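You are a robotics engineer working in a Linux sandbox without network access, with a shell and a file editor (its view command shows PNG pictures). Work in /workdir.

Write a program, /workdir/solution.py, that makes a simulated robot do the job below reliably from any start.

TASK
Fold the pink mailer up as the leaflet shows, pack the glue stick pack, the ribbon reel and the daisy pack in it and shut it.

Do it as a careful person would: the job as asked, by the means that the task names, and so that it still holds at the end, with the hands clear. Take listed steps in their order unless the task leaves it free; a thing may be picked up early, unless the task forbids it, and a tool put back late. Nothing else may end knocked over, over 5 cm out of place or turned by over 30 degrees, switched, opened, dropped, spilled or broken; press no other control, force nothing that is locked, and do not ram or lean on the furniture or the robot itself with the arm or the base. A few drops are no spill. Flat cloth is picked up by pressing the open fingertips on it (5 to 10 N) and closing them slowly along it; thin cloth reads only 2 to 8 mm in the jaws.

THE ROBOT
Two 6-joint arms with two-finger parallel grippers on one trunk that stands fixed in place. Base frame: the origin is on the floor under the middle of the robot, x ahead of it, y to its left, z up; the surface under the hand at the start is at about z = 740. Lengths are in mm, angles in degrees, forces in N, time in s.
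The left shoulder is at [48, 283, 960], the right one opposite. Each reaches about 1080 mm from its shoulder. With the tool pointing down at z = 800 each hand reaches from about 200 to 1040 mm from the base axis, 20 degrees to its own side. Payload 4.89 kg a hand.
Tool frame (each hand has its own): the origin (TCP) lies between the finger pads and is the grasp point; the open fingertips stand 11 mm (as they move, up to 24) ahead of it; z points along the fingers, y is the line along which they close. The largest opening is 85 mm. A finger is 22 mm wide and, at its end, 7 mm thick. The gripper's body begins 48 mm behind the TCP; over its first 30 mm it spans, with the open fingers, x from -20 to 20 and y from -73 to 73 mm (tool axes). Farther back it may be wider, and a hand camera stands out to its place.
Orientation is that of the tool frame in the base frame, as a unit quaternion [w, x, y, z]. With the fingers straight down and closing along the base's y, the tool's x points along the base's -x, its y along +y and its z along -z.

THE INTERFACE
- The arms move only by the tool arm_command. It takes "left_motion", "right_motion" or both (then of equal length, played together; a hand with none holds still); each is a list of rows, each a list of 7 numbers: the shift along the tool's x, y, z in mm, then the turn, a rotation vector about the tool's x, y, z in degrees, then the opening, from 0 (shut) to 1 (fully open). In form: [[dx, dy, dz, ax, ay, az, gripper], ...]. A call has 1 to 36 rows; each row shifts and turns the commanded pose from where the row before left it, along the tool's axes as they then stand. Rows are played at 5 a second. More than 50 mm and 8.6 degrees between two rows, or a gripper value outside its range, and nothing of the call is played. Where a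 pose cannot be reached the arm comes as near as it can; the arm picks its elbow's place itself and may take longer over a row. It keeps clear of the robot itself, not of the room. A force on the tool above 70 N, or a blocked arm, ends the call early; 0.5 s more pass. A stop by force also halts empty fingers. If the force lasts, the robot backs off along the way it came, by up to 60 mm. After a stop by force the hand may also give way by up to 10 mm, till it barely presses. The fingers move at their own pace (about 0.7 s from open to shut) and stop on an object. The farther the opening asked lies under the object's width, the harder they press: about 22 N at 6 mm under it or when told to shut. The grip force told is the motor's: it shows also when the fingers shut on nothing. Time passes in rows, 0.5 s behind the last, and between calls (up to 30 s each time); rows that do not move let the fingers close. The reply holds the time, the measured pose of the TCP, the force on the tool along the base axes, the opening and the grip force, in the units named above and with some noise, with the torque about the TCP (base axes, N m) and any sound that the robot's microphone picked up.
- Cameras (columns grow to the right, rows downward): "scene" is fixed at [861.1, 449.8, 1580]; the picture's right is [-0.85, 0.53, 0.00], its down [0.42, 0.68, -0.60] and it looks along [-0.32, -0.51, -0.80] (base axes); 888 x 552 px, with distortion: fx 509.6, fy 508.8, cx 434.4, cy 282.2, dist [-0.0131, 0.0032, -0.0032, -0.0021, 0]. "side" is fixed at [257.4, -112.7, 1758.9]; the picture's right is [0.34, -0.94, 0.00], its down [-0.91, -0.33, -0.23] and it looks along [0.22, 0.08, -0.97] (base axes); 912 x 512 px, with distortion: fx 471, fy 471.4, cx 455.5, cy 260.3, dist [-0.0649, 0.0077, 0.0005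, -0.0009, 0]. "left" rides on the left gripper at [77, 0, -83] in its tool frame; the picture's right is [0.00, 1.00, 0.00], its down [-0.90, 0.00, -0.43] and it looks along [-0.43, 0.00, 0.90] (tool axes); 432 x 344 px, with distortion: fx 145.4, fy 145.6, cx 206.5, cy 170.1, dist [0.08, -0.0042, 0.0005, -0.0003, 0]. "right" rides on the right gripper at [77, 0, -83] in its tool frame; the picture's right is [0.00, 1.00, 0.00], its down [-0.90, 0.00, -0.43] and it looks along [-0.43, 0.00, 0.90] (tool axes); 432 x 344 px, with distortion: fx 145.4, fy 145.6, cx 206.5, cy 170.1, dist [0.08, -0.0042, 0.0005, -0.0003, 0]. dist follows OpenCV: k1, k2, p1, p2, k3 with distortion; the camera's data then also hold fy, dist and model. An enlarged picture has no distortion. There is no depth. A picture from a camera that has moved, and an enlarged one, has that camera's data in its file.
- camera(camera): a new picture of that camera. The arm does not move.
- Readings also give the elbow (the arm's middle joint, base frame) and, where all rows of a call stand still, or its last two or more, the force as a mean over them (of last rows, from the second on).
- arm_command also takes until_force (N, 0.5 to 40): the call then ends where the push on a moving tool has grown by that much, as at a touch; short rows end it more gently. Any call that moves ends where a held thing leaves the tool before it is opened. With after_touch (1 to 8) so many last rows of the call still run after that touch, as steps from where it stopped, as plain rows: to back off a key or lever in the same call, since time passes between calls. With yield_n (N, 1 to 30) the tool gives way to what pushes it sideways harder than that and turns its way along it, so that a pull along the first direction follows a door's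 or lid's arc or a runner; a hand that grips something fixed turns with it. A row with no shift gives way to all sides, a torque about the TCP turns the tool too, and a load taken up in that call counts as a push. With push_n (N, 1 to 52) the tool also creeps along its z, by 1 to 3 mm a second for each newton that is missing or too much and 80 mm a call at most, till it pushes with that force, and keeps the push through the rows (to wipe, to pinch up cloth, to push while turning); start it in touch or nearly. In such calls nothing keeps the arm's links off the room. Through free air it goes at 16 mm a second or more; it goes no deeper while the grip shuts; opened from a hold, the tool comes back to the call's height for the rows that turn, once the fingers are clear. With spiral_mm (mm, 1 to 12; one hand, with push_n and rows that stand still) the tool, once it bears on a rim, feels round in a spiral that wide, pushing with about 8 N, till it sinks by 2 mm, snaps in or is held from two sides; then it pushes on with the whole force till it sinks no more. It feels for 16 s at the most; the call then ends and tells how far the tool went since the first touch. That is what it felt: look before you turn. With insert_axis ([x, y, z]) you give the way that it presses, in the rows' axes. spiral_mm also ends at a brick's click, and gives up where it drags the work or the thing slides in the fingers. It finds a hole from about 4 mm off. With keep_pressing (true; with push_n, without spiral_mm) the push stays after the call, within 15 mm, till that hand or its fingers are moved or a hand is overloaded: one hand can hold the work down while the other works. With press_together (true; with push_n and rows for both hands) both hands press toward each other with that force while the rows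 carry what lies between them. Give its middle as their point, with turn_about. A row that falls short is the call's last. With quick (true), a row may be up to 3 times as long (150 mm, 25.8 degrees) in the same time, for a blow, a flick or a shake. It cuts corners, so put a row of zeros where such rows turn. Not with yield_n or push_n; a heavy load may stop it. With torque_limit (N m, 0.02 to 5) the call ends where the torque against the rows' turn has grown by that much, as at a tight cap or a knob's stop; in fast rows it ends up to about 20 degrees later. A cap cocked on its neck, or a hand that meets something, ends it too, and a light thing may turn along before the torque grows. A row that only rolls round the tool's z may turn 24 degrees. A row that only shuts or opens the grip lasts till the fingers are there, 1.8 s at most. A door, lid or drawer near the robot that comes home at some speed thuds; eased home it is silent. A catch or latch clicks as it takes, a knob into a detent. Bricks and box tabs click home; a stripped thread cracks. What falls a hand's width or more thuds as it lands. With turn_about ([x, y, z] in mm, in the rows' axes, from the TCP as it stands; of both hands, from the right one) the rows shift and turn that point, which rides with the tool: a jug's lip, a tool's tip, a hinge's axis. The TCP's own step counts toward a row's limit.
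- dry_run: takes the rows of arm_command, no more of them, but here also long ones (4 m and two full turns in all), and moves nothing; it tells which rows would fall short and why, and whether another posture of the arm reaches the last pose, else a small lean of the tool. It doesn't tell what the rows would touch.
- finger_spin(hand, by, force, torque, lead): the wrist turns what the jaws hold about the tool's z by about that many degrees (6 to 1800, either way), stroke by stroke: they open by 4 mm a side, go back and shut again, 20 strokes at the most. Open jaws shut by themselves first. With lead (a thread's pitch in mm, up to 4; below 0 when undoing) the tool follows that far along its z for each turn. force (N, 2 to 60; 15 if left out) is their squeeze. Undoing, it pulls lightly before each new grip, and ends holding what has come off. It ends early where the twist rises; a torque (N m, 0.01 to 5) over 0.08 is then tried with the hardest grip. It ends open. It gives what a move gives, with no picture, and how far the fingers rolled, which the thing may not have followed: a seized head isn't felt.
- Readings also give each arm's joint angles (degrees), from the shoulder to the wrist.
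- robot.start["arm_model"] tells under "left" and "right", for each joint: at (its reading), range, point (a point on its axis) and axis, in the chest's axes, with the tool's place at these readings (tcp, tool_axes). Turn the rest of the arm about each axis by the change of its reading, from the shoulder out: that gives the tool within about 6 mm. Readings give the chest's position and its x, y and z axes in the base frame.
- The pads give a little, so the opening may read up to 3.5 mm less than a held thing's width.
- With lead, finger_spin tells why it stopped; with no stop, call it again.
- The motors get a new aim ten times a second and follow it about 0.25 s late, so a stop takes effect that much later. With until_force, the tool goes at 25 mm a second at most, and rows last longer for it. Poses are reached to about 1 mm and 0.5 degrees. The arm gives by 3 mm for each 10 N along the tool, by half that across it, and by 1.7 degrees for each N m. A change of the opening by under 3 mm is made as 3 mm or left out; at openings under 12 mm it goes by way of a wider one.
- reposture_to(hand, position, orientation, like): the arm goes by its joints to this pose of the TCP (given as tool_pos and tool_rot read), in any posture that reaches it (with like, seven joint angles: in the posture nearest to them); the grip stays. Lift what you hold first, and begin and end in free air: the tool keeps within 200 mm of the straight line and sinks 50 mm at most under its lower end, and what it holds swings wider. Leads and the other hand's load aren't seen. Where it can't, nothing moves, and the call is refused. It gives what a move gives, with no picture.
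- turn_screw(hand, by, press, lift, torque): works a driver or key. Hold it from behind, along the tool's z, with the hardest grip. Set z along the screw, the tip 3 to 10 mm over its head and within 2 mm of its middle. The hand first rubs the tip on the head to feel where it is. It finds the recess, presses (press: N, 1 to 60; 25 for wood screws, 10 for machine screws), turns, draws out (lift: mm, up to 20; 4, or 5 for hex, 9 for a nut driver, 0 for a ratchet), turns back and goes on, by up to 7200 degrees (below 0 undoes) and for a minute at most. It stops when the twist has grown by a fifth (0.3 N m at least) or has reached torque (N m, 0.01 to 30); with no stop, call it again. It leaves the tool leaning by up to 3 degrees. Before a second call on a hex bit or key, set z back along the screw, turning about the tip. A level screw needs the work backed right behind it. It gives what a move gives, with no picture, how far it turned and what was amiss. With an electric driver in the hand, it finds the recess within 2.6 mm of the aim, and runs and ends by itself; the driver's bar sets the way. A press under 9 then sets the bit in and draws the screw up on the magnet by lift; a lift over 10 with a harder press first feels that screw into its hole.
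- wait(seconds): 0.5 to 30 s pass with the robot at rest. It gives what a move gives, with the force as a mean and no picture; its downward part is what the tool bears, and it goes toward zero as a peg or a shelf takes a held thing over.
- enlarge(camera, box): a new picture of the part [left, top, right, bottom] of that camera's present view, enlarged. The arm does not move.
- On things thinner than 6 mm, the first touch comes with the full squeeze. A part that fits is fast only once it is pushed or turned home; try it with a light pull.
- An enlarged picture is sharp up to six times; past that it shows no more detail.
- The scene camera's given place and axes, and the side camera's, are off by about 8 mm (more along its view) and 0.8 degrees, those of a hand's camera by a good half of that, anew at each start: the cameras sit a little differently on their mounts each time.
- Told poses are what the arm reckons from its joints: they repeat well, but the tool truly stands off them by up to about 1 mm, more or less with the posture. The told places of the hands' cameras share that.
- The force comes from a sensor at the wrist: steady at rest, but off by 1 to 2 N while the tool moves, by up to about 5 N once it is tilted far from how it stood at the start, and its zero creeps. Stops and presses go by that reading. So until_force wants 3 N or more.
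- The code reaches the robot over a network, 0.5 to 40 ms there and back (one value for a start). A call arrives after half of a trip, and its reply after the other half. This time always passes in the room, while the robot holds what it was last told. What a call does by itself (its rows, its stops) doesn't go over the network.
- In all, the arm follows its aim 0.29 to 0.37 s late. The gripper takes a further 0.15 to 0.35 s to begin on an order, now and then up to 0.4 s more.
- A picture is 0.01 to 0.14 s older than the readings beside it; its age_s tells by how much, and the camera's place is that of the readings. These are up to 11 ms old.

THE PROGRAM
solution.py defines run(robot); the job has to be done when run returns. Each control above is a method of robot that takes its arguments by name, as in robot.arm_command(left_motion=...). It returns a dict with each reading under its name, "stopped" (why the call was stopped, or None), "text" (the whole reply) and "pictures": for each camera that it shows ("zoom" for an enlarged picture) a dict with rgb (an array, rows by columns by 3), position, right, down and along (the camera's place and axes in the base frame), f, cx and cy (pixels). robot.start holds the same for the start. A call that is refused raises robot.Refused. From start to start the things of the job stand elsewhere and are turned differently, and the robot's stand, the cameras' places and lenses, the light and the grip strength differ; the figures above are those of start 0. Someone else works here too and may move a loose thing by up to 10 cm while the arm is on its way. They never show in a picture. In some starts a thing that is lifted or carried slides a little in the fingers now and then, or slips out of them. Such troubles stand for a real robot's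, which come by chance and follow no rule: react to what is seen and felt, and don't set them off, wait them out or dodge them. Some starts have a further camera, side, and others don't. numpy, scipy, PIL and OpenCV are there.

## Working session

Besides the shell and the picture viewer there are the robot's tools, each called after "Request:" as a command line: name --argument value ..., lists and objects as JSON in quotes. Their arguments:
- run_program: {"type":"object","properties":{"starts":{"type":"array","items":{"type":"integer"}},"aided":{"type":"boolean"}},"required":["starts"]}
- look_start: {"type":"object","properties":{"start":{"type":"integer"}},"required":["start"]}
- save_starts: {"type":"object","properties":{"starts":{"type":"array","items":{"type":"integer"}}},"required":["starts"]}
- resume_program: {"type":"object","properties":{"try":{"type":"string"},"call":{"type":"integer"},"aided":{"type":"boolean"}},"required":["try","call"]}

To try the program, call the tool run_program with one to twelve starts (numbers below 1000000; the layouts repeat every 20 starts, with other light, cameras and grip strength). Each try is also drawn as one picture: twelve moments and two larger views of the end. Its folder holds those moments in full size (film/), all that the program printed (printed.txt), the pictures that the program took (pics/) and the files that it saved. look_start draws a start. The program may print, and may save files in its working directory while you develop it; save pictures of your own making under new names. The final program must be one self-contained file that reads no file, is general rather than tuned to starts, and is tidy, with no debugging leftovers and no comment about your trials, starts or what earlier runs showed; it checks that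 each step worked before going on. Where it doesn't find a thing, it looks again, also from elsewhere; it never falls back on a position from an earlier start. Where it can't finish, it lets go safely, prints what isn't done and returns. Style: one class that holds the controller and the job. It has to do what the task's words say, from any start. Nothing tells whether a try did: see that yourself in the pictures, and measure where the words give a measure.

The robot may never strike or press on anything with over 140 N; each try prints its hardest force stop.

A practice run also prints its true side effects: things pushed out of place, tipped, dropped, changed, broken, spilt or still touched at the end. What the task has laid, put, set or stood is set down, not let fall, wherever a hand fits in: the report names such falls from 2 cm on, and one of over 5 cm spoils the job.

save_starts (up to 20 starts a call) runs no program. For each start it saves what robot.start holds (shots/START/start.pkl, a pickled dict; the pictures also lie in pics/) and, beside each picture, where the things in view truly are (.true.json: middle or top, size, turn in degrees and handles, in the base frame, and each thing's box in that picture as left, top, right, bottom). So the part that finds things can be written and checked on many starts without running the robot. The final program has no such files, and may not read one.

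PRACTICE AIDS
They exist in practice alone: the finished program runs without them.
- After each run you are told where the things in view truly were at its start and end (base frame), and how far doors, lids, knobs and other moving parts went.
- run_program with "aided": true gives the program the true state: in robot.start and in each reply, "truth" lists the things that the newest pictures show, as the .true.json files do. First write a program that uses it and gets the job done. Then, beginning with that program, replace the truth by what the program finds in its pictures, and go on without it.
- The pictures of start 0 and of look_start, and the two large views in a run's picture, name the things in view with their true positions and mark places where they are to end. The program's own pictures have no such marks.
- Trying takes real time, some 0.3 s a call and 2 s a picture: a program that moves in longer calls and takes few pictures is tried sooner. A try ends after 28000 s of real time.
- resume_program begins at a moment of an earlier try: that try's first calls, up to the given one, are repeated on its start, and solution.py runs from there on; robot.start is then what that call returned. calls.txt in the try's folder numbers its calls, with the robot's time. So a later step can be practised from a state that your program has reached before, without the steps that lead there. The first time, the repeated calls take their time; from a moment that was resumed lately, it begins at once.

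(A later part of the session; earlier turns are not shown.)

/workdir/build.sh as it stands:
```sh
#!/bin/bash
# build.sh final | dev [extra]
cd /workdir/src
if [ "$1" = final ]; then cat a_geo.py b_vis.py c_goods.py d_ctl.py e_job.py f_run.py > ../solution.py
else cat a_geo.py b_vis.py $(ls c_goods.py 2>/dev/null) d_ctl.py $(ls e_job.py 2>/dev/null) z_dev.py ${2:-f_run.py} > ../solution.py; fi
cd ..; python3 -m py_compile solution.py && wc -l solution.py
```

Request:
resume_program --try "069_start507" --call 118

```text
start 507: the program ran to its end; ended at 632 s after 211 calls; force stops 0; side effects: none; picture: runs/071_start507/film.png
truly, at the start (base frame, mm): pink mailer middle [736.0, -194.0, 741.0], turned -6.0 degrees; glue stick pack middle [640.0, 143.0, 748.0], turned 139.0 degrees; pink mailer inside top [737.0, -190.0, 743.0], turned -6.0 degrees; ribbon reel middle [617.0, -401.0, 749.0], turned -20.0 degrees; daisy pack middle [757.0, -413.0, 749.0], turned -13.0 degrees; pink mailer left front ear middle [607.0, -267.0, 741.0], turned to -0.0 degrees (shut 90.0, open 0.0); pink mailer left lid wing middle [646.0, -8.0, 741.0], turned to 0.0 degrees (shut 90.0, open 0.0); pink mailer left inner wall middle [538.0, -172.0, 741.0], turned to 0.0 degrees (shut 90.0, open 0.0); pink mailer left wall top middle [572.0, -176.0, 741.0], turned to -0.0 degrees (shut 90.0, open 0.0); pink mailer left outer wall middle [607.0, -180.0, 741.0], turned to -0.0 degrees (shut 90.0, open 0.0); pink mailer left back ear middle [627.0, -95.0, 741.0], turned to 0.0 degrees (shut 90.0, open 0.0); pink mailer front wall middle [727.0, -281.0, 741.0], turned to 0.0 degrees (shut 90.0, open 0.0); pink mailer lid middle [756.0, -21.0, 741.0],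 turned to -0.0 degrees (shut 90.0, open 0.0); pink mailer tuck flap middle [765.0, 61.0, 741.0], turned to -0.0 degrees (shut 90.0, open 0.0); pink mailer back wall middle [746.0, -107.0, 741.0], turned to -0.0 degrees (shut 90.0, open 0.0); pink mailer right lid wing middle [865.0, -33.0, 741.0], turned to 0.0 degrees (shut 90.0, open 0.0)
truly, at the end (base frame, mm): pink mailer left wall top middle [602.0, 97.0, 805.0], turned to 88.1 degrees (shut 90.0, open 0.0); pink mailer right wall top middle [608.0, -94.0, 804.0], turned to 90.9 degrees (shut 90.0, open 0.0); pink mailer left outer wall middle [602.0, 100.0, 773.0], turned to 89.6 degrees (shut 90.0, open 0.0); pink mailer right outer wall middle [608.0, -97.0, 773.0], turned to 89.6 degrees (shut 90.0, open 0.0); pink mailer left inner wall middle [602.0, 93.0, 774.0], turned to 91.3 degrees (shut 90.0, open 0.0); pink mailer left lid wing middle [603.0, 89.0, 779.0], turned to 89.0 degrees (shut 90.0, open 0.0); pink mailer right inner wall middle [608.0, -90.0, 773.0], turned to 88.5 degrees (shut 90.0, open 0.0); pink mailer right lid wing middle [609.0, -86.0, 779.0], turned to 89.0 degrees (shut 90.0, open 0.0)
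truly, parts that move: pink mailer left front ear turns from 90 (shut) to 0 (open) degrees: -0 at the start, -0 to 164.1 on the way, 89.5 at the end; pink mailer left lid wing turns from 90 (shut) to 0 (open) degrees: 0 at the start, 0 to 96.8 on the way, 89 at the end; pink mailer left inner wall turns from 90 (shut) to 0 (open) degrees: 0 at the start, 0 to 110.2 on the way, 91.3 at the end; pink mailer left wall top turns from 90 (shut) to 0 (open) degrees: -0 at the start, -0 to 92.7 on the way, 88.1 at the end; pink mailer left outer wall turns from 90 (shut) to 0 (open) degrees: -0 at the start, -0 to 90.5 on the way, 89.6 at the end; pink mailer left back ear turns from 90 (shut) to 0 (open) degrees: 0 at the start, -55.5 to 159.6 on the way, 89.5 at the end; pink mailer front wall turns from 90 (shut) to 0 (open) degrees: 0 at the start, 0 to 91.2 on the way, 89.3 at the end; pink mailer lid turns from 90 (shut) to 0 (open) degrees: -0 at the start, -49.9 to 91.5 on the way, 91.5 at the end
[633.12127877  -0.81439522 -87.44663347] {'front': np.float64(37.70912621817769), 'back': np.float64(80.08305920357365), 'left back ear': 88, 'right back ear': -30, 'left front ear': 88, 'left outer': np.float64(0.7027390350722995)}
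The mailer is folded, packed and shut.
```

```bash
cd /workdir && ./build.sh final && cmp solution.py solution_070.py && tail -5 solution.py
```

```text
1495 solution.py
        print("The mailer is folded, packed and shut.")


def run(robot):
    MailerJob(robot).run()
```

Request:
run_program --starts '[602,604,606,607,608,610,611,612,614,617,623,629]'

```text
start 602: the program ran to its end; ended at 620 s after 354 calls; force stops 0; side effects: none; picture: runs/072_start602/film.png
truly, at the start (base frame, mm): pink mailer middle [546.0, 34.0, 741.0], turned -175.0 degrees; glue stick pack middle [509.0, 313.0, 748.0], turned 180.0 degrees; pink mailer inside top [546.0, 30.0, 743.0], turned -175.0 degrees; ribbon reel middle [421.0, -427.0, 749.0], turned 80.0 degrees; daisy pack middle [619.0, -376.0, 749.0], turned 85.0 degrees; pink mailer front wall middle [538.0, 122.0, 741.0], turned to 0.0 degrees (shut 90.0, open 0.0); pink mailer tuck flap middle [570.0, -222.0, 741.0], turned to -0.0 degrees (shut 90.0, open 0.0); pink mailer left front ear middle [657.0, 132.0, 741.0], turned to -0.0 degrees (shut 90.0, open 0.0); pink mailer right front ear middle [419.0, 109.0, 741.0], turned to -0.0 degrees (shut 90.0, open 0.0); pink mailer left lid wing middle [672.0, -130.0, 741.0], turned to 0.0 degrees (shut 90.0, open 0.0); pink mailer lid middle [562.0, -140.0, 741.0], turned to -0.0 degrees (shut 90.0, open 0.0); pink mailer left outer wall middle [675.0, 46.0, 741.0], turned to -0.0 degrees (shut 90.0, open 0.0); pink mailer right outer wall middle [417.0, 22.0, 741.0], turned to -0.0 degrees (shut 90.0, open 0.0); pink mailer left wall top middle [710.0, 50.0, 741.0], turned to 0.0 degrees (shut 90.0, open 0.0); pink mailer right wall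 top middle [382.0, 19.0, 741.0], turned to 0.0 degrees (shut 90.0, open 0.0); pink mailer back wall middle [554.0, -54.0, 741.0], turned to -0.0 degrees (shut 90.0, open 0.0)
truly, at the end (base frame, mm): pink mailer right wall top middle [600.0, -102.0, 804.0], turned to 93.1 degrees (shut 90.0, open 0.0); pink mailer left wall top middle [601.0, 88.0, 804.0], turned to 91.9 degrees (shut 90.0, open 0.0); pink mailer right outer wall middle [600.0, -106.0, 773.0], turned to 89.6 degrees (shut 90.0, open 0.0); pink mailer right inner wall middle [600.0, -98.0, 773.0], turned to 86.3 degrees (shut 90.0, open 0.0); pink mailer right lid wing middle [601.0, -94.0, 779.0], turned to 89.0 degrees (shut 90.0, open 0.0); pink mailer left outer wall middle [601.0, 91.0, 773.0], turned to 89.6 degrees (shut 90.0, open 0.0); pink mailer left inner wall middle [601.0, 84.0, 773.0], turned to 87.5 degrees (shut 90.0, open 0.0); pink mailer left lid wing middle [602.0, 80.0, 779.0], turned to 89.0 degrees (shut 90.0, open 0.0); pink mailer front wall middle [543.0, -7.0, 773.0], turned to 89.3 degrees (shut 90.0, open 0.0); pink mailer tuck flap middle [546.0, -7.0, 772.0], turned to 88.2 degrees (shut 90.0, open 0.0); pink mailer lid middle [601.0, -7.0, 802.0], turned to 91.4 degrees (shut 90.0, open 0.0)
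truly, parts that move: pink mailer front wall turns from 90 (shut) to 0 (open) degrees: 0 at the start, 0 to 90.5 on the way, 89.3 at the end; pink mailer tuck flap turns from 90 (shut) to 0 (open) degrees: -0 at the start, -1.8 to 125.4 on the way, 88.2 at the end; pink mailer left front ear turns from 90 (shut) to 0 (open) degrees: -0 at the start, -0 to 162.5 on the way, 89.5 at the end; pink mailer right front ear turns from 90 (shut) to 0 (open) degrees: -0 at the start, -0 to 160.5 on the way, 89.5 at the end; pink mailer left lid wing turns from 90 (shut) to 0 (open) degrees: 0 at the start, -5.4 to 92.8 on the way, 89 at the end; pink mailer lid turns from 90 (shut) to 0 (open) degrees: -0 at the start, -50.4 to 91.4 on the way, 91.4 at the end; pink mailer left outer wall turns from 90 (shut) to 0 (open) degrees: -0 at the start, -0 to 90.4 on the way, 89.6 at the end; pink mailer right outer wall turns from 90 (shut) to 0 (open) degrees: -0 at the start, -0 to 90.4 on the way, 89.6 at the end
Trouble: the ribbon reel slipped from the fingers
The mailer is folded, packed and shut.

start 604: the program ran to its end; ended at 622 s after 336 calls; force stops 1, the hardest at 70 N; side effects: none; picture: runs/072_start604/film.png
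truly, at the start (base frame, mm): pink mailer middle [707.0, -147.0, 741.0], turned -10.0 degrees; glue stick pack middle [600.0, 288.0, 748.0], turned 42.0 degrees; pink mailer inside top [708.0, -143.0, 743.0], turned -10.0 degrees; ribbon reel middle [669.0, -322.0, 749.0], turned 20.0 degrees; daisy pack middle [562.0, -275.0, 749.0], turned 92.0 degrees; pink mailer left lid wing middle [628.0, 44.0, 741.0], turned to 0.0 degrees (shut 90.0, open 0.0); pink mailer left back ear middle [603.0, -41.0, 741.0], turned to 0.0 degrees (shut 90.0, open 0.0); pink mailer left front ear middle [574.0, -212.0, 741.0], turned to -0.0 degrees (shut 90.0, open 0.0); pink mailer tuck flap middle [750.0, 106.0, 741.0], turned to -0.0 degrees (shut 90.0, open 0.0); pink mailer lid middle [736.0, 25.0, 741.0], turned to -0.0 degrees (shut 90.0, open 0.0); pink mailer front wall middle [692.0, -234.0, 741.0], turned to 0.0 degrees (shut 90.0, open 0.0); pink mailer left inner wall middle [511.0, -114.0, 741.0], turned to 0.0 degrees (shut 90.0, open 0.0); pink mailer left wall top middle [545.0, -119.0, 741.0], turned to 0.0 degrees (shut 90.0, open 0.0); pink mailer left outer wall middle [579.0, -125.0, 741.0], turned to -0.0 degrees (shut 90.0, open 0.0); pink mailer back wall middle [722.0, -60.0, 741.0], turned to -0.0 degrees (shut 90.0, open 0.0); pink mailer right front ear middle [811.0, -253.0, 741.0], turned to -0.0 degrees (shut 90.0, open 0.0)
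truly, at the end (base frame, mm): pink mailer left wall top middle [589.0, 96.0, 804.0], turned to 91.4 degrees (shut 90.0, open 0.0); pink mailer right wall top middle [592.0, -94.0, 804.0], turned to 91.5 degrees (shut 90.0, open 0.0); pink mailer left outer wall middle [589.0, 99.0, 773.0], turned to 89.6 degrees (shut 90.0, open 0.0); pink mailer right outer wall middle [592.0, -98.0, 773.0], turned to 89.6 degrees (shut 90.0, open 0.0); pink mailer left inner wall middle [589.0, 92.0, 773.0], turned to 87.9 degrees (shut 90.0, open 0.0); pink mailer left lid wing middle [591.0, 88.0, 779.0], turned to 89.0 degrees (shut 90.0, open 0.0); pink mailer right inner wall middle [592.0, -91.0, 773.0], turned to 87.8 degrees (shut 90.0, open 0.0); pink mailer right lid wing middle [593.0, -87.0, 779.0], turned to 89.0 degrees (shut 90.0, open 0.0); pink mailer front wall middle [534.0, 0.0, 773.0], turned to 89.3 degrees (shut 90.0, open 0.0)
truly, parts that move: pink mailer left lid wing turns from 90 (shut) to 0 (open) degrees: 0 at the start, 0 to 95.9 on the way, 89 at the end; pink mailer left back ear turns from 90 (shut) to 0 (open) degrees: 0 at the start, -55.2 to 159.3 on the way, 89.5 at the end; pink mailer left front ear turns from 90 (shut) to 0 (open) degrees: -0 at the start, -0 to 161.8 on the way, 89.5 at the end; pink mailer tuck flap turns from 90 (shut) to 0 (open) degrees: -0 at the start, -2 to 125.1 on the way, 88.2 at the end; pink mailer lid turns from 90 (shut) to 0 (open) degrees: -0 at the start, -49.6 to 91.4 on the way, 91.4 at the end; pink mailer front wall turns from 90 (shut) to 0 (open) degrees: 0 at the start, 0 to 90.5 on the way, 89.3 at the end; pink mailer left inner wall turns from 90 (shut) to 0 (open) degrees: 0 at the start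, 0 to 109.3 on the way, 87.9 at the end; pink mailer left wall top turns from 90 (shut) to 0 (open) degrees: 0 at the start, 0 to 98.9 on the way, 91.4 at the end
Trouble: stopped in row 4 (left hand): the force on the tool passed its limit at 70 N (the readings are from after the stop); the commanded pose is now the measured one
The mailer is folded, packed and shut.

start 606: the program ran to its end; ended at 564 s after 300 calls; force stops 0; side effects: none; picture: runs/072_start606/film.png
truly, at the start (base frame, mm): pink mailer middle [710.0, 9.0, 741.0], turned -154.0 degrees; glue stick pack middle [769.0, 208.0, 748.0], turned 13.0 degrees; pink mailer inside top [711.0, 6.0, 743.0], turned -154.0 degrees; ribbon reel middle [660.0, -504.0, 749.0], turned 114.0 degrees; daisy pack middle [709.0, -311.0, 749.0], turned 2.0 degrees; pink mailer front wall middle [671.0, 88.0, 741.0], turned to 0.0 degrees (shut 90.0, open 0.0); pink mailer right front ear middle [564.0, 34.0, 741.0], turned to -0.0 degrees (shut 90.0, open 0.0); pink mailer left front ear middle [779.0, 140.0, 741.0], turned to -0.0 degrees (shut 90.0, open 0.0); pink mailer right lid wing middle [688.0, -196.0, 741.0], turned to 0.0 degrees (shut 90.0, open 0.0); pink mailer right outer wall middle [593.0, -48.0, 741.0], turned to -0.0 degrees (shut 90.0, open 0.0); pink mailer left outer wall middle [826.0, 67.0, 741.0], turned to -0.0 degrees (shut 90.0, open 0.0); pink mailer right wall top middle [562.0, -63.0, 741.0], turned to -0.0 degrees (shut 90.0, open 0.0); pink mailer left wall top middle [858.0, 82.0, 741.0], turned to 0.0 degrees (shut 90.0, open 0.0); pink mailer right back ear middle [640.0, -121.0, 741.0], turned to 0.0 degrees (shut 90.0, open 0.0); pink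 mailer back wall middle [748.0, -70.0, 741.0], turned to -0.0 degrees (shut 90.0, open 0.0); pink mailer right inner wall middle [531.0, -79.0, 741.0], turned to 0.0 degrees (shut 90.0, open 0.0)
truly, at the end (base frame, mm): pink mailer right wall top middle [609.0, -96.0, 805.0], turned to 87.6 degrees (shut 90.0, open 0.0); pink mailer left wall top middle [613.0, 94.0, 805.0], turned to 90.1 degrees (shut 90.0, open 0.0); pink mailer right outer wall middle [608.0, -100.0, 773.0], turned to 89.6 degrees (shut 90.0, open 0.0); pink mailer left outer wall middle [613.0, 97.0, 773.0], turned to 89.6 degrees (shut 90.0, open 0.0); pink mailer right inner wall middle [609.0, -92.0, 774.0], turned to 91.8 degrees (shut 90.0, open 0.0); pink mailer right lid wing middle [610.0, -88.0, 779.0], turned to 89.0 degrees (shut 90.0, open 0.0); pink mailer left inner wall middle [613.0, 90.0, 774.0], turned to 89.3 degrees (shut 90.0, open 0.0); pink mailer left lid wing middle [614.0, 86.0, 779.0], turned to 89.0 degrees (shut 90.0, open 0.0)
truly, parts that move: pink mailer front wall turns from 90 (shut) to 0 (open) degrees: 0 at the start, 0 to 90.5 on the way, 89.3 at the end; pink mailer right front ear turns from 90 (shut) to 0 (open) degrees: -0 at the start, -0 to 162.4 on the way, 89.5 at the end; pink mailer left front ear turns from 90 (shut) to 0 (open) degrees: -0 at the start, -0 to 164.3 on the way, 89.5 at the end; pink mailer right lid wing turns from 90 (shut) to 0 (open) degrees: 0 at the start, 0 to 97.6 on the way, 89 at the end; pink mailer right outer wall turns from 90 (shut) to 0 (open) degrees: -0 at the start, -0.5 to 90.5 on the way, 89.6 at the end; pink mailer left outer wall turns from 90 (shut) to 0 (open) degrees: -0 at the start, -0.1 to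 90.4 on the way, 89.6 at the end; pink mailer right wall top turns from 90 (shut) to 0 (open) degrees: -0 at the start, -0 to 98.8 on the way, 87.6 at the end; pink mailer left wall top turns from 90 (shut) to 0 (open) degrees: 0 at the start, 0 to 99.4 on the way, 90.1 at the end
The mailer is folded, packed and shut.

start 607: the program ran to its end; ended at 562 s after 301 calls; force stops 0; side effects: none; picture: runs/072_start607/film.png
truly, at the start (base frame, mm): pink mailer middle [736.0, -194.0, 741.0], turned -6.0 degrees; glue stick pack middle [640.0, 143.0, 748.0], turned 139.0 degrees; pink mailer inside top [737.0, -190.0, 743.0], turned -6.0 degrees; ribbon reel middle [617.0, -401.0, 749.0], turned -20.0 degrees; daisy pack middle [757.0, -413.0, 749.0], turned -13.0 degrees; pink mailer left lid wing middle [646.0, -8.0, 741.0], turned to 0.0 degrees (shut 90.0, open 0.0); pink mailer tuck flap middle [765.0, 61.0, 741.0], turned to -0.0 degrees (shut 90.0, open 0.0); pink mailer lid middle [756.0, -21.0, 741.0], turned to -0.0 degrees (shut 90.0, open 0.0); pink mailer left back ear middle [627.0, -95.0, 741.0], turned to 0.0 degrees (shut 90.0, open 0.0); pink mailer back wall middle [746.0, -107.0, 741.0], turned to -0.0 degrees (shut 90.0, open 0.0); pink mailer right lid wing middle [865.0, -33.0, 741.0], turned to 0.0 degrees (shut 90.0, open 0.0); pink mailer left outer wall middle [607.0, -180.0, 741.0], turned to -0.0 degrees (shut 90.0, open 0.0); pink mailer left wall top middle [572.0, -176.0, 741.0], turned to -0.0 degrees (shut 90.0, open 0.0); pink mailer left front ear middle [607.0, -267.0, 741.0], turned to -0.0 degrees (shut 90.0, open 0.0); pink mailer left inner wall middle [538.0, -172.0, 741.0], turned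 to 0.0 degrees (shut 90.0, open 0.0); pink mailer right back ear middle [865.0, -121.0, 741.0], turned to 0.0 degrees (shut 90.0, open 0.0)
truly, at the end (base frame, mm): pink mailer left wall top middle [597.0, 104.0, 805.0], turned to 87.5 degrees (shut 90.0, open 0.0); pink mailer left outer wall middle [597.0, 107.0, 773.0], turned to 89.6 degrees (shut 90.0, open 0.0); pink mailer right wall top middle [598.0, -86.0, 805.0], turned to 90.3 degrees (shut 90.0, open 0.0); pink mailer left inner wall middle [597.0, 100.0, 774.0], turned to 91.8 degrees (shut 90.0, open 0.0); pink mailer right outer wall middle [598.0, -90.0, 773.0], turned to 89.6 degrees (shut 90.0, open 0.0); pink mailer right inner wall middle [598.0, -83.0, 773.0], turned to 89.1 degrees (shut 90.0, open 0.0); pink mailer right lid wing middle [599.0, -79.0, 779.0], turned to 89.0 degrees (shut 90.0, open 0.0); pink mailer front wall middle [540.0, 9.0, 773.0], turned to 89.3 degrees (shut 90.0, open 0.0); pink mailer lid middle [598.0, 9.0, 802.0], turned to 91.4 degrees (shut 90.0, open 0.0); pink mailer tuck flap middle [544.0, 9.0, 772.0], turned to 88.2 degrees (shut 90.0, open 0.0)
truly, parts that move: pink mailer left lid wing turns from 90 (shut) to 0 (open) degrees: 0 at the start, -0.3 to 95.7 on the way, 89 at the end; pink mailer tuck flap turns from 90 (shut) to 0 (open) degrees: -0 at the start, -2.3 to 126.1 on the way, 88.2 at the end; pink mailer lid turns from 90 (shut) to 0 (open) degrees: -0 at the start, -49.7 to 91.4 on the way, 91.4 at the end; pink mailer left back ear turns from 90 (shut) to 0 (open) degrees: 0 at the start, -57.7 to 160.1 on the way, 89.5 at the end; pink mailer back wall turns from 90 (shut) to 0 (open) degrees: -0 at the start, -0.2 to 155.8 on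 the way, 91 at the end; pink mailer right lid wing turns from 90 (shut) to 0 (open) degrees: 0 at the start, -6.3 to 95.4 on the way, 89 at the end; pink mailer left outer wall turns from 90 (shut) to 0 (open) degrees: -0 at the start, -2.1 to 90.5 on the way, 89.6 at the end; pink mailer left wall top turns from 90 (shut) to 0 (open) degrees: -0 at the start, -0 to 99.1 on the way, 87.5 at the end
The mailer is folded, packed and shut.

start 608: the program ran to its end; ended at 559 s after 301 calls; force stops 0; side effects: none; picture: runs/072_start608/film.png
truly, at the start (base frame, mm): pink mailer middle [597.0, -47.0, 741.0], turned -141.0 degrees; glue stick pack middle [543.0, 299.0, 748.0], turned 88.0 degrees; pink mailer inside top [600.0, -50.0, 743.0], turned -141.0 degrees; ribbon reel middle [532.0, -287.0, 749.0], turned 69.0 degrees; daisy pack middle [610.0, -389.0, 749.0], turned 150.0 degrees; pink mailer right lid wing middle [622.0, -252.0, 741.0], turned to 0.0 degrees (shut 90.0, open 0.0); pink mailer right back ear middle [559.0, -189.0, 741.0], turned to 0.0 degrees (shut 90.0, open 0.0); pink mailer left front ear middle [636.0, 96.0, 741.0], turned to -0.0 degrees (shut 90.0, open 0.0); pink mailer right inner wall middle [443.0, -172.0, 741.0], turned to 0.0 degrees (shut 90.0, open 0.0); pink mailer tuck flap middle [759.0, -246.0, 741.0], turned to -0.0 degrees (shut 90.0, open 0.0); pink mailer right wall top middle [469.0, -150.0, 741.0], turned to 0.0 degrees (shut 90.0, open 0.0); pink mailer lid middle [707.0, -182.0, 741.0], turned to -0.0 degrees (shut 90.0, open 0.0); pink mailer right outer wall middle [496.0, -128.0, 741.0], turned to -0.0 degrees (shut 90.0, open 0.0); pink mailer left wall top middle [725.0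, 57.0, 741.0], turned to 0.0 degrees (shut 90.0, open 0.0); pink mailer left inner wall middle [752.0, 79.0, 741.0], turned to 0.0 degrees (shut 90.0, open 0.0); pink mailer left outer wall middle [698.0, 35.0, 741.0], turned to -0.0 degrees (shut 90.0, open 0.0)
truly, at the end (base frame, mm): pink mailer right wall top middle [583.0, -95.0, 805.0], turned to 87.9 degrees (shut 90.0, open 0.0); pink mailer left wall top middle [585.0, 95.0, 804.0], turned to 91.8 degrees (shut 90.0, open 0.0); pink mailer right outer wall middle [583.0, -99.0, 773.0], turned to 89.6 degrees (shut 90.0, open 0.0); pink mailer left outer wall middle [585.0, 98.0, 773.0], turned to 89.6 degrees (shut 90.0, open 0.0); pink mailer right inner wall middle [583.0, -92.0, 774.0], turned to 91.5 degrees (shut 90.0, open 0.0); pink mailer right lid wing middle [584.0, -88.0, 779.0], turned to 89.0 degrees (shut 90.0, open 0.0); pink mailer left inner wall middle [585.0, 91.0, 773.0], turned to 87.5 degrees (shut 90.0, open 0.0); pink mailer front wall middle [527.0, 0.0, 773.0], turned to 89.2 degrees (shut 90.0, open 0.0); pink mailer lid middle [585.0, 0.0, 802.0], turned to 91.2 degrees (shut 90.0, open 0.0)
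truly, parts that move: pink mailer right lid wing turns from 90 (shut) to 0 (open) degrees: 0 at the start, -0.2 to 95 on the way, 89 at the end; pink mailer right back ear turns from 90 (shut) to 0 (open) degrees: 0 at the start, -55.7 to 152.7 on the way, 89.5 at the end; pink mailer left front ear turns from 90 (shut) to 0 (open) degrees: -0 at the start, -0 to 161.8 on the way, 89.5 at the end; pink mailer right inner wall turns from 90 (shut) to 0 (open) degrees: 0 at the start, 0 to 110.3 on the way, 91.5 at the end; pink mailer tuck flap turns from 90 (shut) to 0 (open) degrees: -0 at the start, -2 to 125.9 on the way, 88.4 at the end; pink mailer right wall top turns from 90 (shut) to 0 (open) degrees: 0 at the start, 0 to 98.7 on the way, 87.9 at the end; pink mailer lid turns from 90 (shut) to 0 (open) degrees: -0 at the start, -50 to 91.2 on the way, 91.2 at the end; pink mailer right outer wall turns from 90 (shut) to 0 (open) degrees: -0 at the start, -1.4 to 90.5 on the way, 89.6 at the end
The mailer is folded, packed and shut.

start 610: the program ran to its end; ended at 553 s after 294 calls; force stops 0; side effects: none; picture: runs/072_start610/film.png
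truly, at the start (base frame, mm): pink mailer middle [532.0, 94.0, 741.0], turned -79.0 degrees; glue stick pack middle [620.0, 480.0, 748.0], turned 128.0 degrees; pink mailer inside top [536.0, 95.0, 743.0], turned -79.0 degrees; ribbon reel middle [684.0, -134.0, 749.0], turned -86.0 degrees; daisy pack middle [701.0, -304.0, 749.0], turned 23.0 degrees; pink mailer right inner wall middle [571.0, -101.0, 741.0], turned to 0.0 degrees (shut 90.0, open 0.0); pink mailer right wall top middle [564.0, -68.0, 741.0], turned to 0.0 degrees (shut 90.0, open 0.0); pink mailer right front ear middle [470.0, -40.0, 741.0], turned to -0.0 degrees (shut 90.0, open 0.0); pink mailer right outer wall middle [557.0, -33.0, 741.0], turned to -0.0 degrees (shut 90.0, open 0.0); pink mailer left back ear middle [594.0, 228.0, 741.0], turned to 0.0 degrees (shut 90.0, open 0.0); pink mailer left inner wall middle [494.0, 290.0, 741.0], turned to 0.0 degrees (shut 90.0, open 0.0); pink mailer left wall top middle [501.0, 256.0, 741.0], turned to 0.0 degrees (shut 90.0, open 0.0); pink mailer left outer wall middle [507.0, 222.0, 741.0], turned to -0.0 degrees (shut 90.0, open 0.0); pink mailer left lid wing middle [683.0, 236.0, 741.0], turned to 0.0 degrees (shut 90.0, open 0.0); pink mailer right back ear middle [640.0, -7.0, 741.0], turned to 0.0 degrees (shut 90.0, open 0.0); pink mailer left front ear middle [424.0, 195.0, 741.0], turned to -0.0 degrees (shut 90.0, open 0.0)
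truly, at the end (base frame, mm): pink mailer left wall top middle [603.0, 96.0, 804.0], turned to 90.6 degrees (shut 90.0, open 0.0); pink mailer right wall top middle [600.0, -95.0, 805.0], turned to 89.2 degrees (shut 90.0, open 0.0); pink mailer left outer wall middle [603.0, 99.0, 773.0], turned to 89.6 degrees (shut 90.0, open 0.0); pink mailer right outer wall middle [600.0, -98.0, 773.0], turned to 89.6 degrees (shut 90.0, open 0.0); pink mailer left inner wall middle [603.0, 92.0, 773.0], turned to 88.8 degrees (shut 90.0, open 0.0); pink mailer left lid wing middle [604.0, 88.0, 779.0], turned to 89.0 degrees (shut 90.0, open 0.0); pink mailer right inner wall middle [600.0, -91.0, 774.0], turned to 90.2 degrees (shut 90.0, open 0.0); pink mailer right lid wing middle [602.0, -87.0, 779.0], turned to 89.0 degrees (shut 90.0, open 0.0)
truly, parts that move: pink mailer right inner wall turns from 90 (shut) to 0 (open) degrees: 0 at the start, 0 to 105.6 on the way, 90.2 at the end; pink mailer right wall top turns from 90 (shut) to 0 (open) degrees: 0 at the start, 0 to 99.6 on the way, 89.2 at the end; pink mailer right front ear turns from 90 (shut) to 0 (open) degrees: -0 at the start, -0 to 163.2 on the way, 89.5 at the end; pink mailer right outer wall turns from 90 (shut) to 0 (open) degrees: -0 at the start, -0 to 90.4 on the way, 89.6 at the end; pink mailer left back ear turns from 90 (shut) to 0 (open) degrees: 0 at the start, -55.9 to 158.2 on the way, 89.5 at the end; pink mailer left inner wall turns from 90 (shut) to 0 (open) degrees: 0 at the start, 0 to 104.9 on the way, 88.8 at the end; pink mailer left wall top turns from 90 (shut) to 0 (open) degrees: 0 at the start, 0 to 99 on the way, 90.6 at the end; pink mailer left outer wall turns from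 90 (shut) to 0 (open) degrees: -0 at the start, -0 to 90.4 on the way, 89.6 at the end
The mailer is folded, packed and shut.

start 611: the program ran to its end; ended at 589 s after 310 calls; force stops 0; side effects: none; picture: runs/072_start611/film.png
truly, at the start (base frame, mm): pink mailer middle [476.0, -42.0, 741.0], turned -75.0 degrees; glue stick pack middle [611.0, 252.0, 748.0], turned -122.0 degrees; pink mailer inside top [480.0, -41.0, 743.0], turned -75.0 degrees; ribbon reel middle [659.0, -212.0, 749.0], turned 132.0 degrees; daisy pack middle [559.0, -357.0, 749.0], turned 24.0 degrees; pink mailer left lid wing middle [616.0, 110.0, 741.0], turned to 0.0 degrees (shut 90.0, open 0.0); pink mailer left back ear middle [528.0, 96.0, 741.0], turned to 0.0 degrees (shut 90.0, open 0.0); pink mailer tuck flap middle [724.0, 25.0, 741.0], turned to -0.0 degrees (shut 90.0, open 0.0); pink mailer lid middle [644.0, 3.0, 741.0], turned to -0.0 degrees (shut 90.0, open 0.0); pink mailer left inner wall middle [424.0, 150.0, 741.0], turned to 0.0 degrees (shut 90.0, open 0.0); pink mailer left wall top middle [433.0, 117.0, 741.0], turned to 0.0 degrees (shut 90.0, open 0.0); pink mailer right inner wall middle [528.0, -235.0, 741.0], turned to 0.0 degrees (shut 90.0, open 0.0); pink mailer left outer wall middle [442.0, 83.0, 741.0], turned to -0.0 degrees (shut 90.0, open 0.0); pink mailer back wall middle [561.0, -19.0, 741.0], turned to -0.0 degrees (shut 90.0, open 0.0); pink mailer right wall top middle [519.0, -202.0, 741.0], turned to 0.0 degrees (shut 90.0, open 0.0); pink mailer right outer wall middle [510.0, -168.0, 741.0], turned to -0.0 degrees (shut 90.0, open 0.0)
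truly, at the end (base frame, mm): pink mailer right wall top middle [595.0, -98.0, 804.0], turned to 90.9 degrees (shut 90.0, open 0.0); pink mailer left wall top middle [592.0, 93.0, 805.0], turned to 89.6 degrees (shut 90.0, open 0.0); pink mailer right outer wall middle [595.0, -101.0, 773.0], turned to 89.6 degrees (shut 90.0, open 0.0); pink mailer left outer wall middle [592.0, 96.0, 773.0], turned to 89.6 degrees (shut 90.0, open 0.0); pink mailer right inner wall middle [595.0, -94.0, 773.0], turned to 88.5 degrees (shut 90.0, open 0.0); pink mailer right lid wing middle [596.0, -90.0, 779.0], turned to 89.0 degrees (shut 90.0, open 0.0); pink mailer left inner wall middle [592.0, 89.0, 774.0], turned to 89.8 degrees (shut 90.0, open 0.0); pink mailer front wall middle [537.0, -3.0, 773.0], turned to 89.2 degrees (shut 90.0, open 0.0); pink mailer tuck flap middle [540.0, -3.0, 772.0], turned to 88.4 degrees (shut 90.0, open 0.0); pink mailer lid middle [594.0, -2.0, 802.0], turned to 91.2 degrees (shut 90.0, open 0.0)
truly, parts that move: pink mailer left lid wing turns from 90 (shut) to 0 (open) degrees: 0 at the start, 0 to 94.9 on the way, 89 at the end; pink mailer left back ear turns from 90 (shut) to 0 (open) degrees: 0 at the start, -56.1 to 158.3 on the way, 89.5 at the end; pink mailer tuck flap turns from 90 (shut) to 0 (open) degrees: -0 at the start, -2.2 to 126.1 on the way, 88.4 at the end; pink mailer lid turns from 90 (shut) to 0 (open) degrees: -0 at the start, -50.5 to 91.2 on the way, 91.2 at the end; pink mailer left inner wall turns from 90 (shut) to 0 (open) degrees: 0 at the start, 0 to 105.3 on the way, 89.8 at the end; pink mailer left wall top turns from 90 (shut) to 0 (open) degrees: 0 at the start, 0 to 98.4 on the way, 89.6 at the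 end; pink mailer right inner wall turns from 90 (shut) to 0 (open) degrees: 0 at the start, 0 to 104.1 on the way, 88.5 at the end; pink mailer left outer wall turns from 90 (shut) to 0 (open) degrees: -0 at the start, -0 to 90.5 on the way, 89.6 at the end
The mailer is folded, packed and shut.

start 612: the program ran to its end; ended at 589 s after 328 calls; force stops 0; side effects: none; picture: runs/072_start612/film.png
truly, at the start (base frame, mm): pink mailer middle [567.0, 130.0, 741.0], turned -68.0 degrees; glue stick pack middle [518.0, 485.0, 748.0], turned 77.0 degrees; pink mailer inside top [571.0, 131.0, 743.0], turned -68.0 degrees; ribbon reel middle [567.0, -223.0, 749.0], turned 177.0 degrees; daisy pack middle [537.0, -337.0, 749.0], turned -92.0 degrees; pink mailer left back ear middle [603.0, 273.0, 741.0], turned to 0.0 degrees (shut 90.0, open 0.0); pink mailer left wall top middle [505.0, 283.0, 741.0], turned to 0.0 degrees (shut 90.0, open 0.0); pink mailer left outer wall middle [518.0, 250.0, 741.0], turned to -0.0 degrees (shut 90.0, open 0.0); pink mailer left inner wall middle [493.0, 315.0, 741.0], turned to 0.0 degrees (shut 90.0, open 0.0); pink mailer left lid wing middle [688.0, 297.0, 741.0], turned to 0.0 degrees (shut 90.0, open 0.0); pink mailer left front ear middle [442.0, 209.0, 741.0], turned to -0.0 degrees (shut 90.0, open 0.0); pink mailer back wall middle [649.0, 163.0, 741.0], turned to -0.0 degrees (shut 90.0, open 0.0); pink mailer lid middle [729.0, 195.0, 741.0], turned to -0.0 degrees (shut 90.0, open 0.0); pink mailer front wall middle [485.0, 97.0, 741.0], turned to 0.0 degrees (shut 90.0, open 0.0); pink mailer tuck flap middle [806.0, 226.0, 741.0], turned to -0.0 degrees (shut 90.0, open 0.0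); pink mailer right back ear middle [692.0, 51.0, 741.0], turned to 0.0 degrees (shut 90.0, open 0.0)
truly, at the end (base frame, mm): pink mailer left wall top middle [594.0, 96.0, 804.0], turned to 92.2 degrees (shut 90.0, open 0.0); pink mailer right wall top middle [595.0, -94.0, 805.0], turned to 89.3 degrees (shut 90.0, open 0.0); pink mailer left outer wall middle [594.0, 99.0, 773.0], turned to 89.6 degrees (shut 90.0, open 0.0); pink mailer right outer wall middle [595.0, -98.0, 773.0], turned to 89.6 degrees (shut 90.0, open 0.0); pink mailer left inner wall middle [594.0, 92.0, 773.0], turned to 87.1 degrees (shut 90.0, open 0.0); pink mailer right inner wall middle [595.0, -91.0, 774.0], turned to 90.0 degrees (shut 90.0, open 0.0)
truly, parts that move: pink mailer left back ear turns from 90 (shut) to 0 (open) degrees: 0 at the start, -54.9 to 158.8 on the way, 89.5 at the end; pink mailer left wall top turns from 90 (shut) to 0 (open) degrees: 0 at the start, 0 to 99 on the way, 92.2 at the end; pink mailer left outer wall turns from 90 (shut) to 0 (open) degrees: -0 at the start, -0.4 to 90.4 on the way, 89.6 at the end; pink mailer left inner wall turns from 90 (shut) to 0 (open) degrees: 0 at the start, 0 to 110.9 on the way, 87.1 at the end; pink mailer left lid wing turns from 90 (shut) to 0 (open) degrees: 0 at the start, 0 to 96.6 on the way, 89 at the end; pink mailer left front ear turns from 90 (shut) to 0 (open) degrees: -0 at the start, -0 to 163.6 on the way, 89.5 at the end; pink mailer back wall turns from 90 (shut) to 0 (open) degrees: -0 at the start, -0.3 to 155 on the way, 91.1 at the end; pink mailer lid turns from 90 (shut) to 0 (open) degrees: -0 at the start, -49.8 to 91.3 on the way, 91.3 at the end
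Trouble: the glue stick pack slipped from the fingers
The mailer is folded, packed and shut.

start 614: the program ran to its end; ended at 552 s after 299 calls; force stops 0; side effects: none; picture: runs/072_start614/film.png
truly, at the start (base frame, mm): pink mailer middle [551.0, -69.0, 741.0], turned -92.0 degrees; glue stick pack middle [592.0, 287.0, 748.0], turned 16.0 degrees; pink mailer inside top [555.0, -69.0, 743.0], turned -92.0 degrees; ribbon reel middle [499.0, -401.0, 749.0], turned 79.0 degrees; daisy pack middle [617.0, -387.0, 749.0], turned 105.0 degrees; pink mailer left inner wall middle [560.0, 130.0, 741.0], turned to 0.0 degrees (shut 90.0, open 0.0); pink mailer left wall top middle [558.0, 96.0, 741.0], turned to 0.0 degrees (shut 90.0, open 0.0); pink mailer left outer wall middle [557.0, 61.0, 741.0], turned to -0.0 degrees (shut 90.0, open 0.0); pink mailer left back ear middle [643.0, 48.0, 741.0], turned to 0.0 degrees (shut 90.0, open 0.0); pink mailer right inner wall middle [543.0, -268.0, 741.0], turned to 0.0 degrees (shut 90.0, open 0.0); pink mailer right wall top middle [545.0, -234.0, 741.0], turned to 0.0 degrees (shut 90.0, open 0.0); pink mailer left front ear middle [470.0, 55.0, 741.0], turned to -0.0 degrees (shut 90.0, open 0.0); pink mailer right outer wall middle [546.0, -199.0, 741.0], turned to -0.0 degrees (shut 90.0, open 0.0); pink mailer left lid wing middle [731.0, 34.0, 741.0], turned to 0.0 degrees (shut 90.0, open 0.0); pink mailer right front ear middle [460.0, -185.0, 741.0], turned to -0.0 degrees (shut 90.0, open 0.0); pink mailer right back ear middle [633.0, -192.0, 741.0], turned to 0.0 degrees (shut 90.0, open 0.0)
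truly, at the end (base frame, mm): pink mailer right wall top middle [591.0, -99.0, 805.0], turned to 86.6 degrees (shut 90.0, open 0.0); pink mailer left wall top middle [591.0, 91.0, 805.0], turned to 88.9 degrees (shut 90.0, open 0.0); pink mailer right outer wall middle [591.0, -103.0, 773.0], turned to 89.6 degrees (shut 90.0, open 0.0); pink mailer left outer wall middle [591.0, 94.0, 773.0], turned to 89.6 degrees (shut 90.0, open 0.0); pink mailer right inner wall middle [591.0, -95.0, 774.0], turned to 92.8 degrees (shut 90.0, open 0.0); pink mailer right lid wing middle [592.0, -91.0, 779.0], turned to 89.0 degrees (shut 90.0, open 0.0); pink mailer left inner wall middle [591.0, 87.0, 774.0], turned to 90.5 degrees (shut 90.0, open 0.0); pink mailer left lid wing middle [592.0, 83.0, 779.0], turned to 89.0 degrees (shut 90.0, open 0.0); pink mailer front wall middle [534.0, -4.0, 773.0], turned to 89.2 degrees (shut 90.0, open 0.0); pink mailer lid middle [591.0, -4.0, 802.0], turned to 91.2 degrees (shut 90.0, open 0.0); pink mailer tuck flap middle [537.0, -4.0, 772.0], turned to 88.3 degrees (shut 90.0, open 0.0)
truly, parts that move: pink mailer left inner wall turns from 90 (shut) to 0 (open) degrees: 0 at the start, 0 to 111 on the way, 90.5 at the end; pink mailer left wall top turns from 90 (shut) to 0 (open) degrees: 0 at the start, 0 to 99.5 on the way, 88.9 at the end; pink mailer left outer wall turns from 90 (shut) to 0 (open) degrees: -0 at the start, -0 to 90.4 on the way, 89.6 at the end; pink mailer left back ear turns from 90 (shut) to 0 (open) degrees: 0 at the start, -53.1 to 159.6 on the way, 89.5 at the end; pink mailer right inner wall turns from 90 (shut) to 0 (open) degrees: 0 at the start, 0 to 110.3 on the way, 92.8 at the end; pink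 mailer right wall top turns from 90 (shut) to 0 (open) degrees: 0 at the start, 0 to 97.7 on the way, 86.6 at the end; pink mailer left front ear turns from 90 (shut) to 0 (open) degrees: -0 at the start, -0 to 161.4 on the way, 89.5 at the end; pink mailer right outer wall turns from 90 (shut) to 0 (open) degrees: -0 at the start, -0 to 90.5 on the way, 89.6 at the end
The mailer is folded, packed and shut.

start 617: the program ran to its end; ended at 563 s after 300 calls; force stops 0; side effects: none; picture: runs/072_start617/film.png
truly, at the start (base frame, mm): pink mailer middle [581.0, 112.0, 741.0], turned -64.0 degrees; glue stick pack middle [634.0, 417.0, 748.0], turned -84.0 degrees; pink mailer inside top [584.0, 114.0, 743.0], turned -64.0 degrees; ribbon reel middle [527.0, -158.0, 749.0], turned -65.0 degrees; daisy pack middle [657.0, -224.0, 749.0], turned -34.0 degrees; pink mailer left inner wall middle [494.0, 291.0, 741.0], turned to 0.0 degrees (shut 90.0, open 0.0); pink mailer left wall top middle [509.0, 260.0, 741.0], turned to 0.0 degrees (shut 90.0, open 0.0); pink mailer left outer wall middle [524.0, 229.0, 741.0], turned to -0.0 degrees (shut 90.0, open 0.0); pink mailer left back ear middle [607.0, 258.0, 741.0], turned to 0.0 degrees (shut 90.0, open 0.0); pink mailer left front ear middle [451.0, 182.0, 741.0], turned to -0.0 degrees (shut 90.0, open 0.0); pink mailer left lid wing middle [690.0, 287.0, 741.0], turned to 0.0 degrees (shut 90.0, open 0.0); pink mailer right inner wall middle [668.0, -67.0, 741.0], turned to 0.0 degrees (shut 90.0, open 0.0); pink mailer right front ear middle [555.0, -34.0, 741.0], turned to -0.0 degrees (shut 90.0, open 0.0); pink mailer back wall middle [660.0, 150.0, 741.0], turned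 to -0.0 degrees (shut 90.0, open 0.0); pink mailer right wall top middle [653.0, -36.0, 741.0], turned to 0.0 degrees (shut 90.0, open 0.0); pink mailer front wall middle [502.0, 74.0, 741.0], turned to 0.0 degrees (shut 90.0, open 0.0)
truly, at the end (base frame, mm): pink mailer right wall top middle [599.0, -96.0, 805.0], turned to 90.3 degrees (shut 90.0, open 0.0); pink mailer left wall top middle [594.0, 94.0, 805.0], turned to 89.6 degrees (shut 90.0, open 0.0); pink mailer right outer wall middle [599.0, -100.0, 773.0], turned to 89.6 degrees (shut 90.0, open 0.0); pink mailer left outer wall middle [594.0, 97.0, 773.0], turned to 89.6 degrees (shut 90.0, open 0.0); pink mailer right inner wall middle [599.0, -93.0, 773.0], turned to 89.0 degrees (shut 90.0, open 0.0); pink mailer right lid wing middle [600.0, -89.0, 779.0], turned to 89.0 degrees (shut 90.0, open 0.0); pink mailer left inner wall middle [594.0, 90.0, 774.0], turned to 89.7 degrees (shut 90.0, open 0.0); pink mailer left lid wing middle [596.0, 86.0, 779.0], turned to 89.0 degrees (shut 90.0, open 0.0); pink mailer front wall middle [540.0, -3.0, 773.0], turned to 89.3 degrees (shut 90.0, open 0.0)
truly, parts that move: pink mailer left inner wall turns from 90 (shut) to 0 (open) degrees: 0 at the start, 0 to 110 on the way, 89.7 at the end; pink mailer left wall top turns from 90 (shut) to 0 (open) degrees: 0 at the start, 0 to 98.9 on the way, 89.6 at the end; pink mailer left outer wall turns from 90 (shut) to 0 (open) degrees: -0 at the start, -0 to 90.5 on the way, 89.6 at the end; pink mailer left back ear turns from 90 (shut) to 0 (open) degrees: 0 at the start, -56.1 to 159.8 on the way, 89.5 at the end; pink mailer left front ear turns from 90 (shut) to 0 (open) degrees: -0 at the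 start, -0 to 164.1 on the way, 89.5 at the end; pink mailer left lid wing turns from 90 (shut) to 0 (open) degrees: 0 at the start, 0 to 96.5 on the way, 89 at the end; pink mailer right inner wall turns from 90 (shut) to 0 (open) degrees: 0 at the start, 0 to 108.4 on the way, 89 at the end; pink mailer right front ear turns from 90 (shut) to 0 (open) degrees: -0 at the start, -0 to 164.4 on the way, 89.5 at the end
The mailer is folded, packed and shut.

start 623: the program ran to its end; ended at 554 s after 301 calls; force stops 0; side effects: none; picture: runs/072_start623/film.png
truly, at the start (base frame, mm): pink mailer middle [549.0, -126.0, 741.0], turned -79.0 degrees; glue stick pack middle [639.0, 213.0, 748.0], turned -39.0 degrees; pink mailer inside top [553.0, -125.0, 743.0], turned -79.0 degrees; ribbon reel middle [763.0, -289.0, 749.0], turned 58.0 degrees; daisy pack middle [600.0, -427.0, 749.0], turned -52.0 degrees; pink mailer right inner wall middle [589.0, -321.0, 741.0], turned to 0.0 degrees (shut 90.0, open 0.0); pink mailer right wall top middle [582.0, -288.0, 741.0], turned to 0.0 degrees (shut 90.0, open 0.0); pink mailer right outer wall middle [575.0, -253.0, 741.0], turned to -0.0 degrees (shut 90.0, open 0.0); pink mailer left back ear middle [610.0, 9.0, 741.0], turned to 0.0 degrees (shut 90.0, open 0.0); pink mailer left lid wing middle [698.0, 17.0, 741.0], turned to 0.0 degrees (shut 90.0, open 0.0); pink mailer left inner wall middle [509.0, 69.0, 741.0], turned to 0.0 degrees (shut 90.0, open 0.0); pink mailer right front ear middle [488.0, -261.0, 741.0], turned to -0.0 degrees (shut 90.0, open 0.0); pink mailer left wall top middle [516.0, 36.0, 741.0], turned to 0.0 degrees (shut 90.0, open 0.0); pink mailer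 right back ear middle [658.0, -226.0, 741.0], turned to 0.0 degrees (shut 90.0, open 0.0); pink mailer left outer wall middle [523.0, 1.0, 741.0], turned to -0.0 degrees (shut 90.0, open 0.0); pink mailer right lid wing middle [742.0, -199.0, 741.0], turned to 0.0 degrees (shut 90.0, open 0.0)
truly, at the end (base frame, mm): pink mailer left wall top middle [588.0, 94.0, 804.0], turned to 92.4 degrees (shut 90.0, open 0.0); pink mailer right wall top middle [594.0, -96.0, 805.0], turned to 88.4 degrees (shut 90.0, open 0.0); pink mailer left outer wall middle [588.0, 97.0, 773.0], turned to 89.6 degrees (shut 90.0, open 0.0); pink mailer right outer wall middle [594.0, -100.0, 773.0], turned to 89.6 degrees (shut 90.0, open 0.0); pink mailer left inner wall middle [588.0, 90.0, 773.0], turned to 87.0 degrees (shut 90.0, open 0.0); pink mailer right inner wall middle [594.0, -92.0, 774.0], turned to 91.0 degrees (shut 90.0, open 0.0); pink mailer right lid wing middle [594.0, -88.0, 779.0], turned to 89.0 degrees (shut 90.0, open 0.0); pink mailer front wall middle [534.0, -3.0, 773.0], turned to 89.2 degrees (shut 90.0, open 0.0)
truly, parts that move: pink mailer right inner wall turns from 90 (shut) to 0 (open) degrees: 0 at the start, 0 to 106.4 on the way, 91 at the end; pink mailer right wall top turns from 90 (shut) to 0 (open) degrees: 0 at the start, 0 to 99.6 on the way, 88.4 at the end; pink mailer right outer wall turns from 90 (shut) to 0 (open) degrees: -0 at the start, -0 to 90.4 on the way, 89.6 at the end; pink mailer left back ear turns from 90 (shut) to 0 (open) degrees: 0 at the start, -57 to 157.6 on the way, 89.5 at the end; pink mailer left lid wing turns from 90 (shut) to 0 (open) degrees: 0 at the start, -0.1 to 95.8 on the way, 89 at the end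; pink mailer left inner wall turns from 90 (shut) to 0 (open) degrees: 0 at the start, 0 to 109.3 on the way, 87 at the end; pink mailer right front ear turns from 90 (shut) to 0 (open) degrees: -0 at the start, -0 to 162 on the way, 89.5 at the end; pink mailer left wall top turns from 90 (shut) to 0 (open) degrees: 0 at the start, 0 to 98.7 on the way, 92.4 at the end
The mailer is folded, packed and shut.

start 629: the program ran to its end; ended at 567 s after 309 calls; force stops 0; side effects: none; picture: runs/072_start629/film.png
truly, at the start (base frame, mm): pink mailer middle [716.0, 30.0, 741.0], turned 99.0 degrees; glue stick pack middle [545.0, 285.0, 748.0], turned -11.0 degrees; pink mailer inside top [712.0, 30.0, 743.0], turned 99.0 degrees; ribbon reel middle [520.0, -181.0, 749.0], turned 65.0 degrees; daisy pack middle [711.0, -318.0, 749.0], turned -34.0 degrees; pink mailer right lid wing middle [526.0, 112.0, 741.0], turned to 0.0 degrees (shut 90.0, open 0.0); pink mailer right back ear middle [612.0, 135.0, 741.0], turned to 0.0 degrees (shut 90.0, open 0.0); pink mailer left lid wing middle [561.0, -106.0, 741.0], turned to 0.0 degrees (shut 90.0, open 0.0); pink mailer right inner wall middle [685.0, 227.0, 741.0], turned to 0.0 degrees (shut 90.0, open 0.0); pink mailer right wall top middle [690.0, 193.0, 741.0], turned to 0.0 degrees (shut 90.0, open 0.0); pink mailer right outer wall middle [696.0, 159.0, 741.0], turned to -0.0 degrees (shut 90.0, open 0.0); pink mailer left back ear middle [650.0, -102.0, 741.0], turned to 0.0 degrees (shut 90.0, open 0.0); pink mailer lid middle [544.0, 3.0, 741.0], turned to -0.0 degrees (shut 90.0, open 0.0); pink mailer tuck flap middle [462.0, -10.0, 741.0], turned to -0.0 degrees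 (shut 90.0, open 0.0); pink mailer back wall middle [629.0, 17.0, 741.0], turned to -0.0 degrees (shut 90.0, open 0.0); pink mailer left inner wall middle [748.0, -166.0, 741.0], turned to 0.0 degrees (shut 90.0, open 0.0)
truly, at the end (base frame, mm): pink mailer left wall top middle [594.0, 99.0, 805.0], turned to 88.7 degrees (shut 90.0, open 0.0); pink mailer right wall top middle [596.0, -91.0, 804.0], turned to 92.8 degrees (shut 90.0, open 0.0); pink mailer left outer wall middle [594.0, 103.0, 773.0], turned to 89.6 degrees (shut 90.0, open 0.0); pink mailer left inner wall middle [594.0, 96.0, 774.0], turned to 90.6 degrees (shut 90.0, open 0.0); pink mailer left lid wing middle [595.0, 92.0, 779.0], turned to 89.0 degrees (shut 90.0, open 0.0); pink mailer right outer wall middle [596.0, -94.0, 773.0], turned to 89.6 degrees (shut 90.0, open 0.0); pink mailer right inner wall middle [596.0, -87.0, 773.0], turned to 86.5 degrees (shut 90.0, open 0.0); pink mailer right lid wing middle [597.0, -83.0, 779.0], turned to 89.0 degrees (shut 90.0, open 0.0); pink mailer front wall middle [538.0, 3.0, 773.0], turned to 89.3 degrees (shut 90.0, open 0.0); pink mailer lid middle [596.0, 4.0, 802.0], turned to 91.3 degrees (shut 90.0, open 0.0); pink mailer tuck flap middle [541.0, 3.0, 772.0], turned to 88.3 degrees (shut 90.0, open 0.0)
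truly, parts that move: pink mailer right lid wing turns from 90 (shut) to 0 (open) degrees: 0 at the start, 0 to 95.2 on the way, 89 at the end; pink mailer right back ear turns from 90 (shut) to 0 (open) degrees: 0 at the start, -57.8 to 160.4 on the way, 89.5 at the end; pink mailer left lid wing turns from 90 (shut) to 0 (open) degrees: 0 at the start, -4.9 to 96.8 on the way, 89 at the end; pink mailer right inner wall turns from 90 (shut) to 0 (open) degrees: 0 at the start, 0 to 103.7 on the way, 86.5 at the end; pink mailer right wall top turns from 90 (shut) to 0 (open) degrees: 0 at the start, 0 to 99.4 on the way, 92.8 at the end; pink mailer right outer wall turns from 90 (shut) to 0 (open) degrees: -0 at the start, -1 to 90.4 on the way, 89.6 at the end; pink mailer left back ear turns from 90 (shut) to 0 (open) degrees: 0 at the start, -57.8 to 157.4 on the way, 89.5 at the end; pink mailer lid turns from 90 (shut) to 0 (open) degrees: -0 at the start, -50.4 to 91.4 on the way, 91.3 at the end
The mailer is folded, packed and shut.
```

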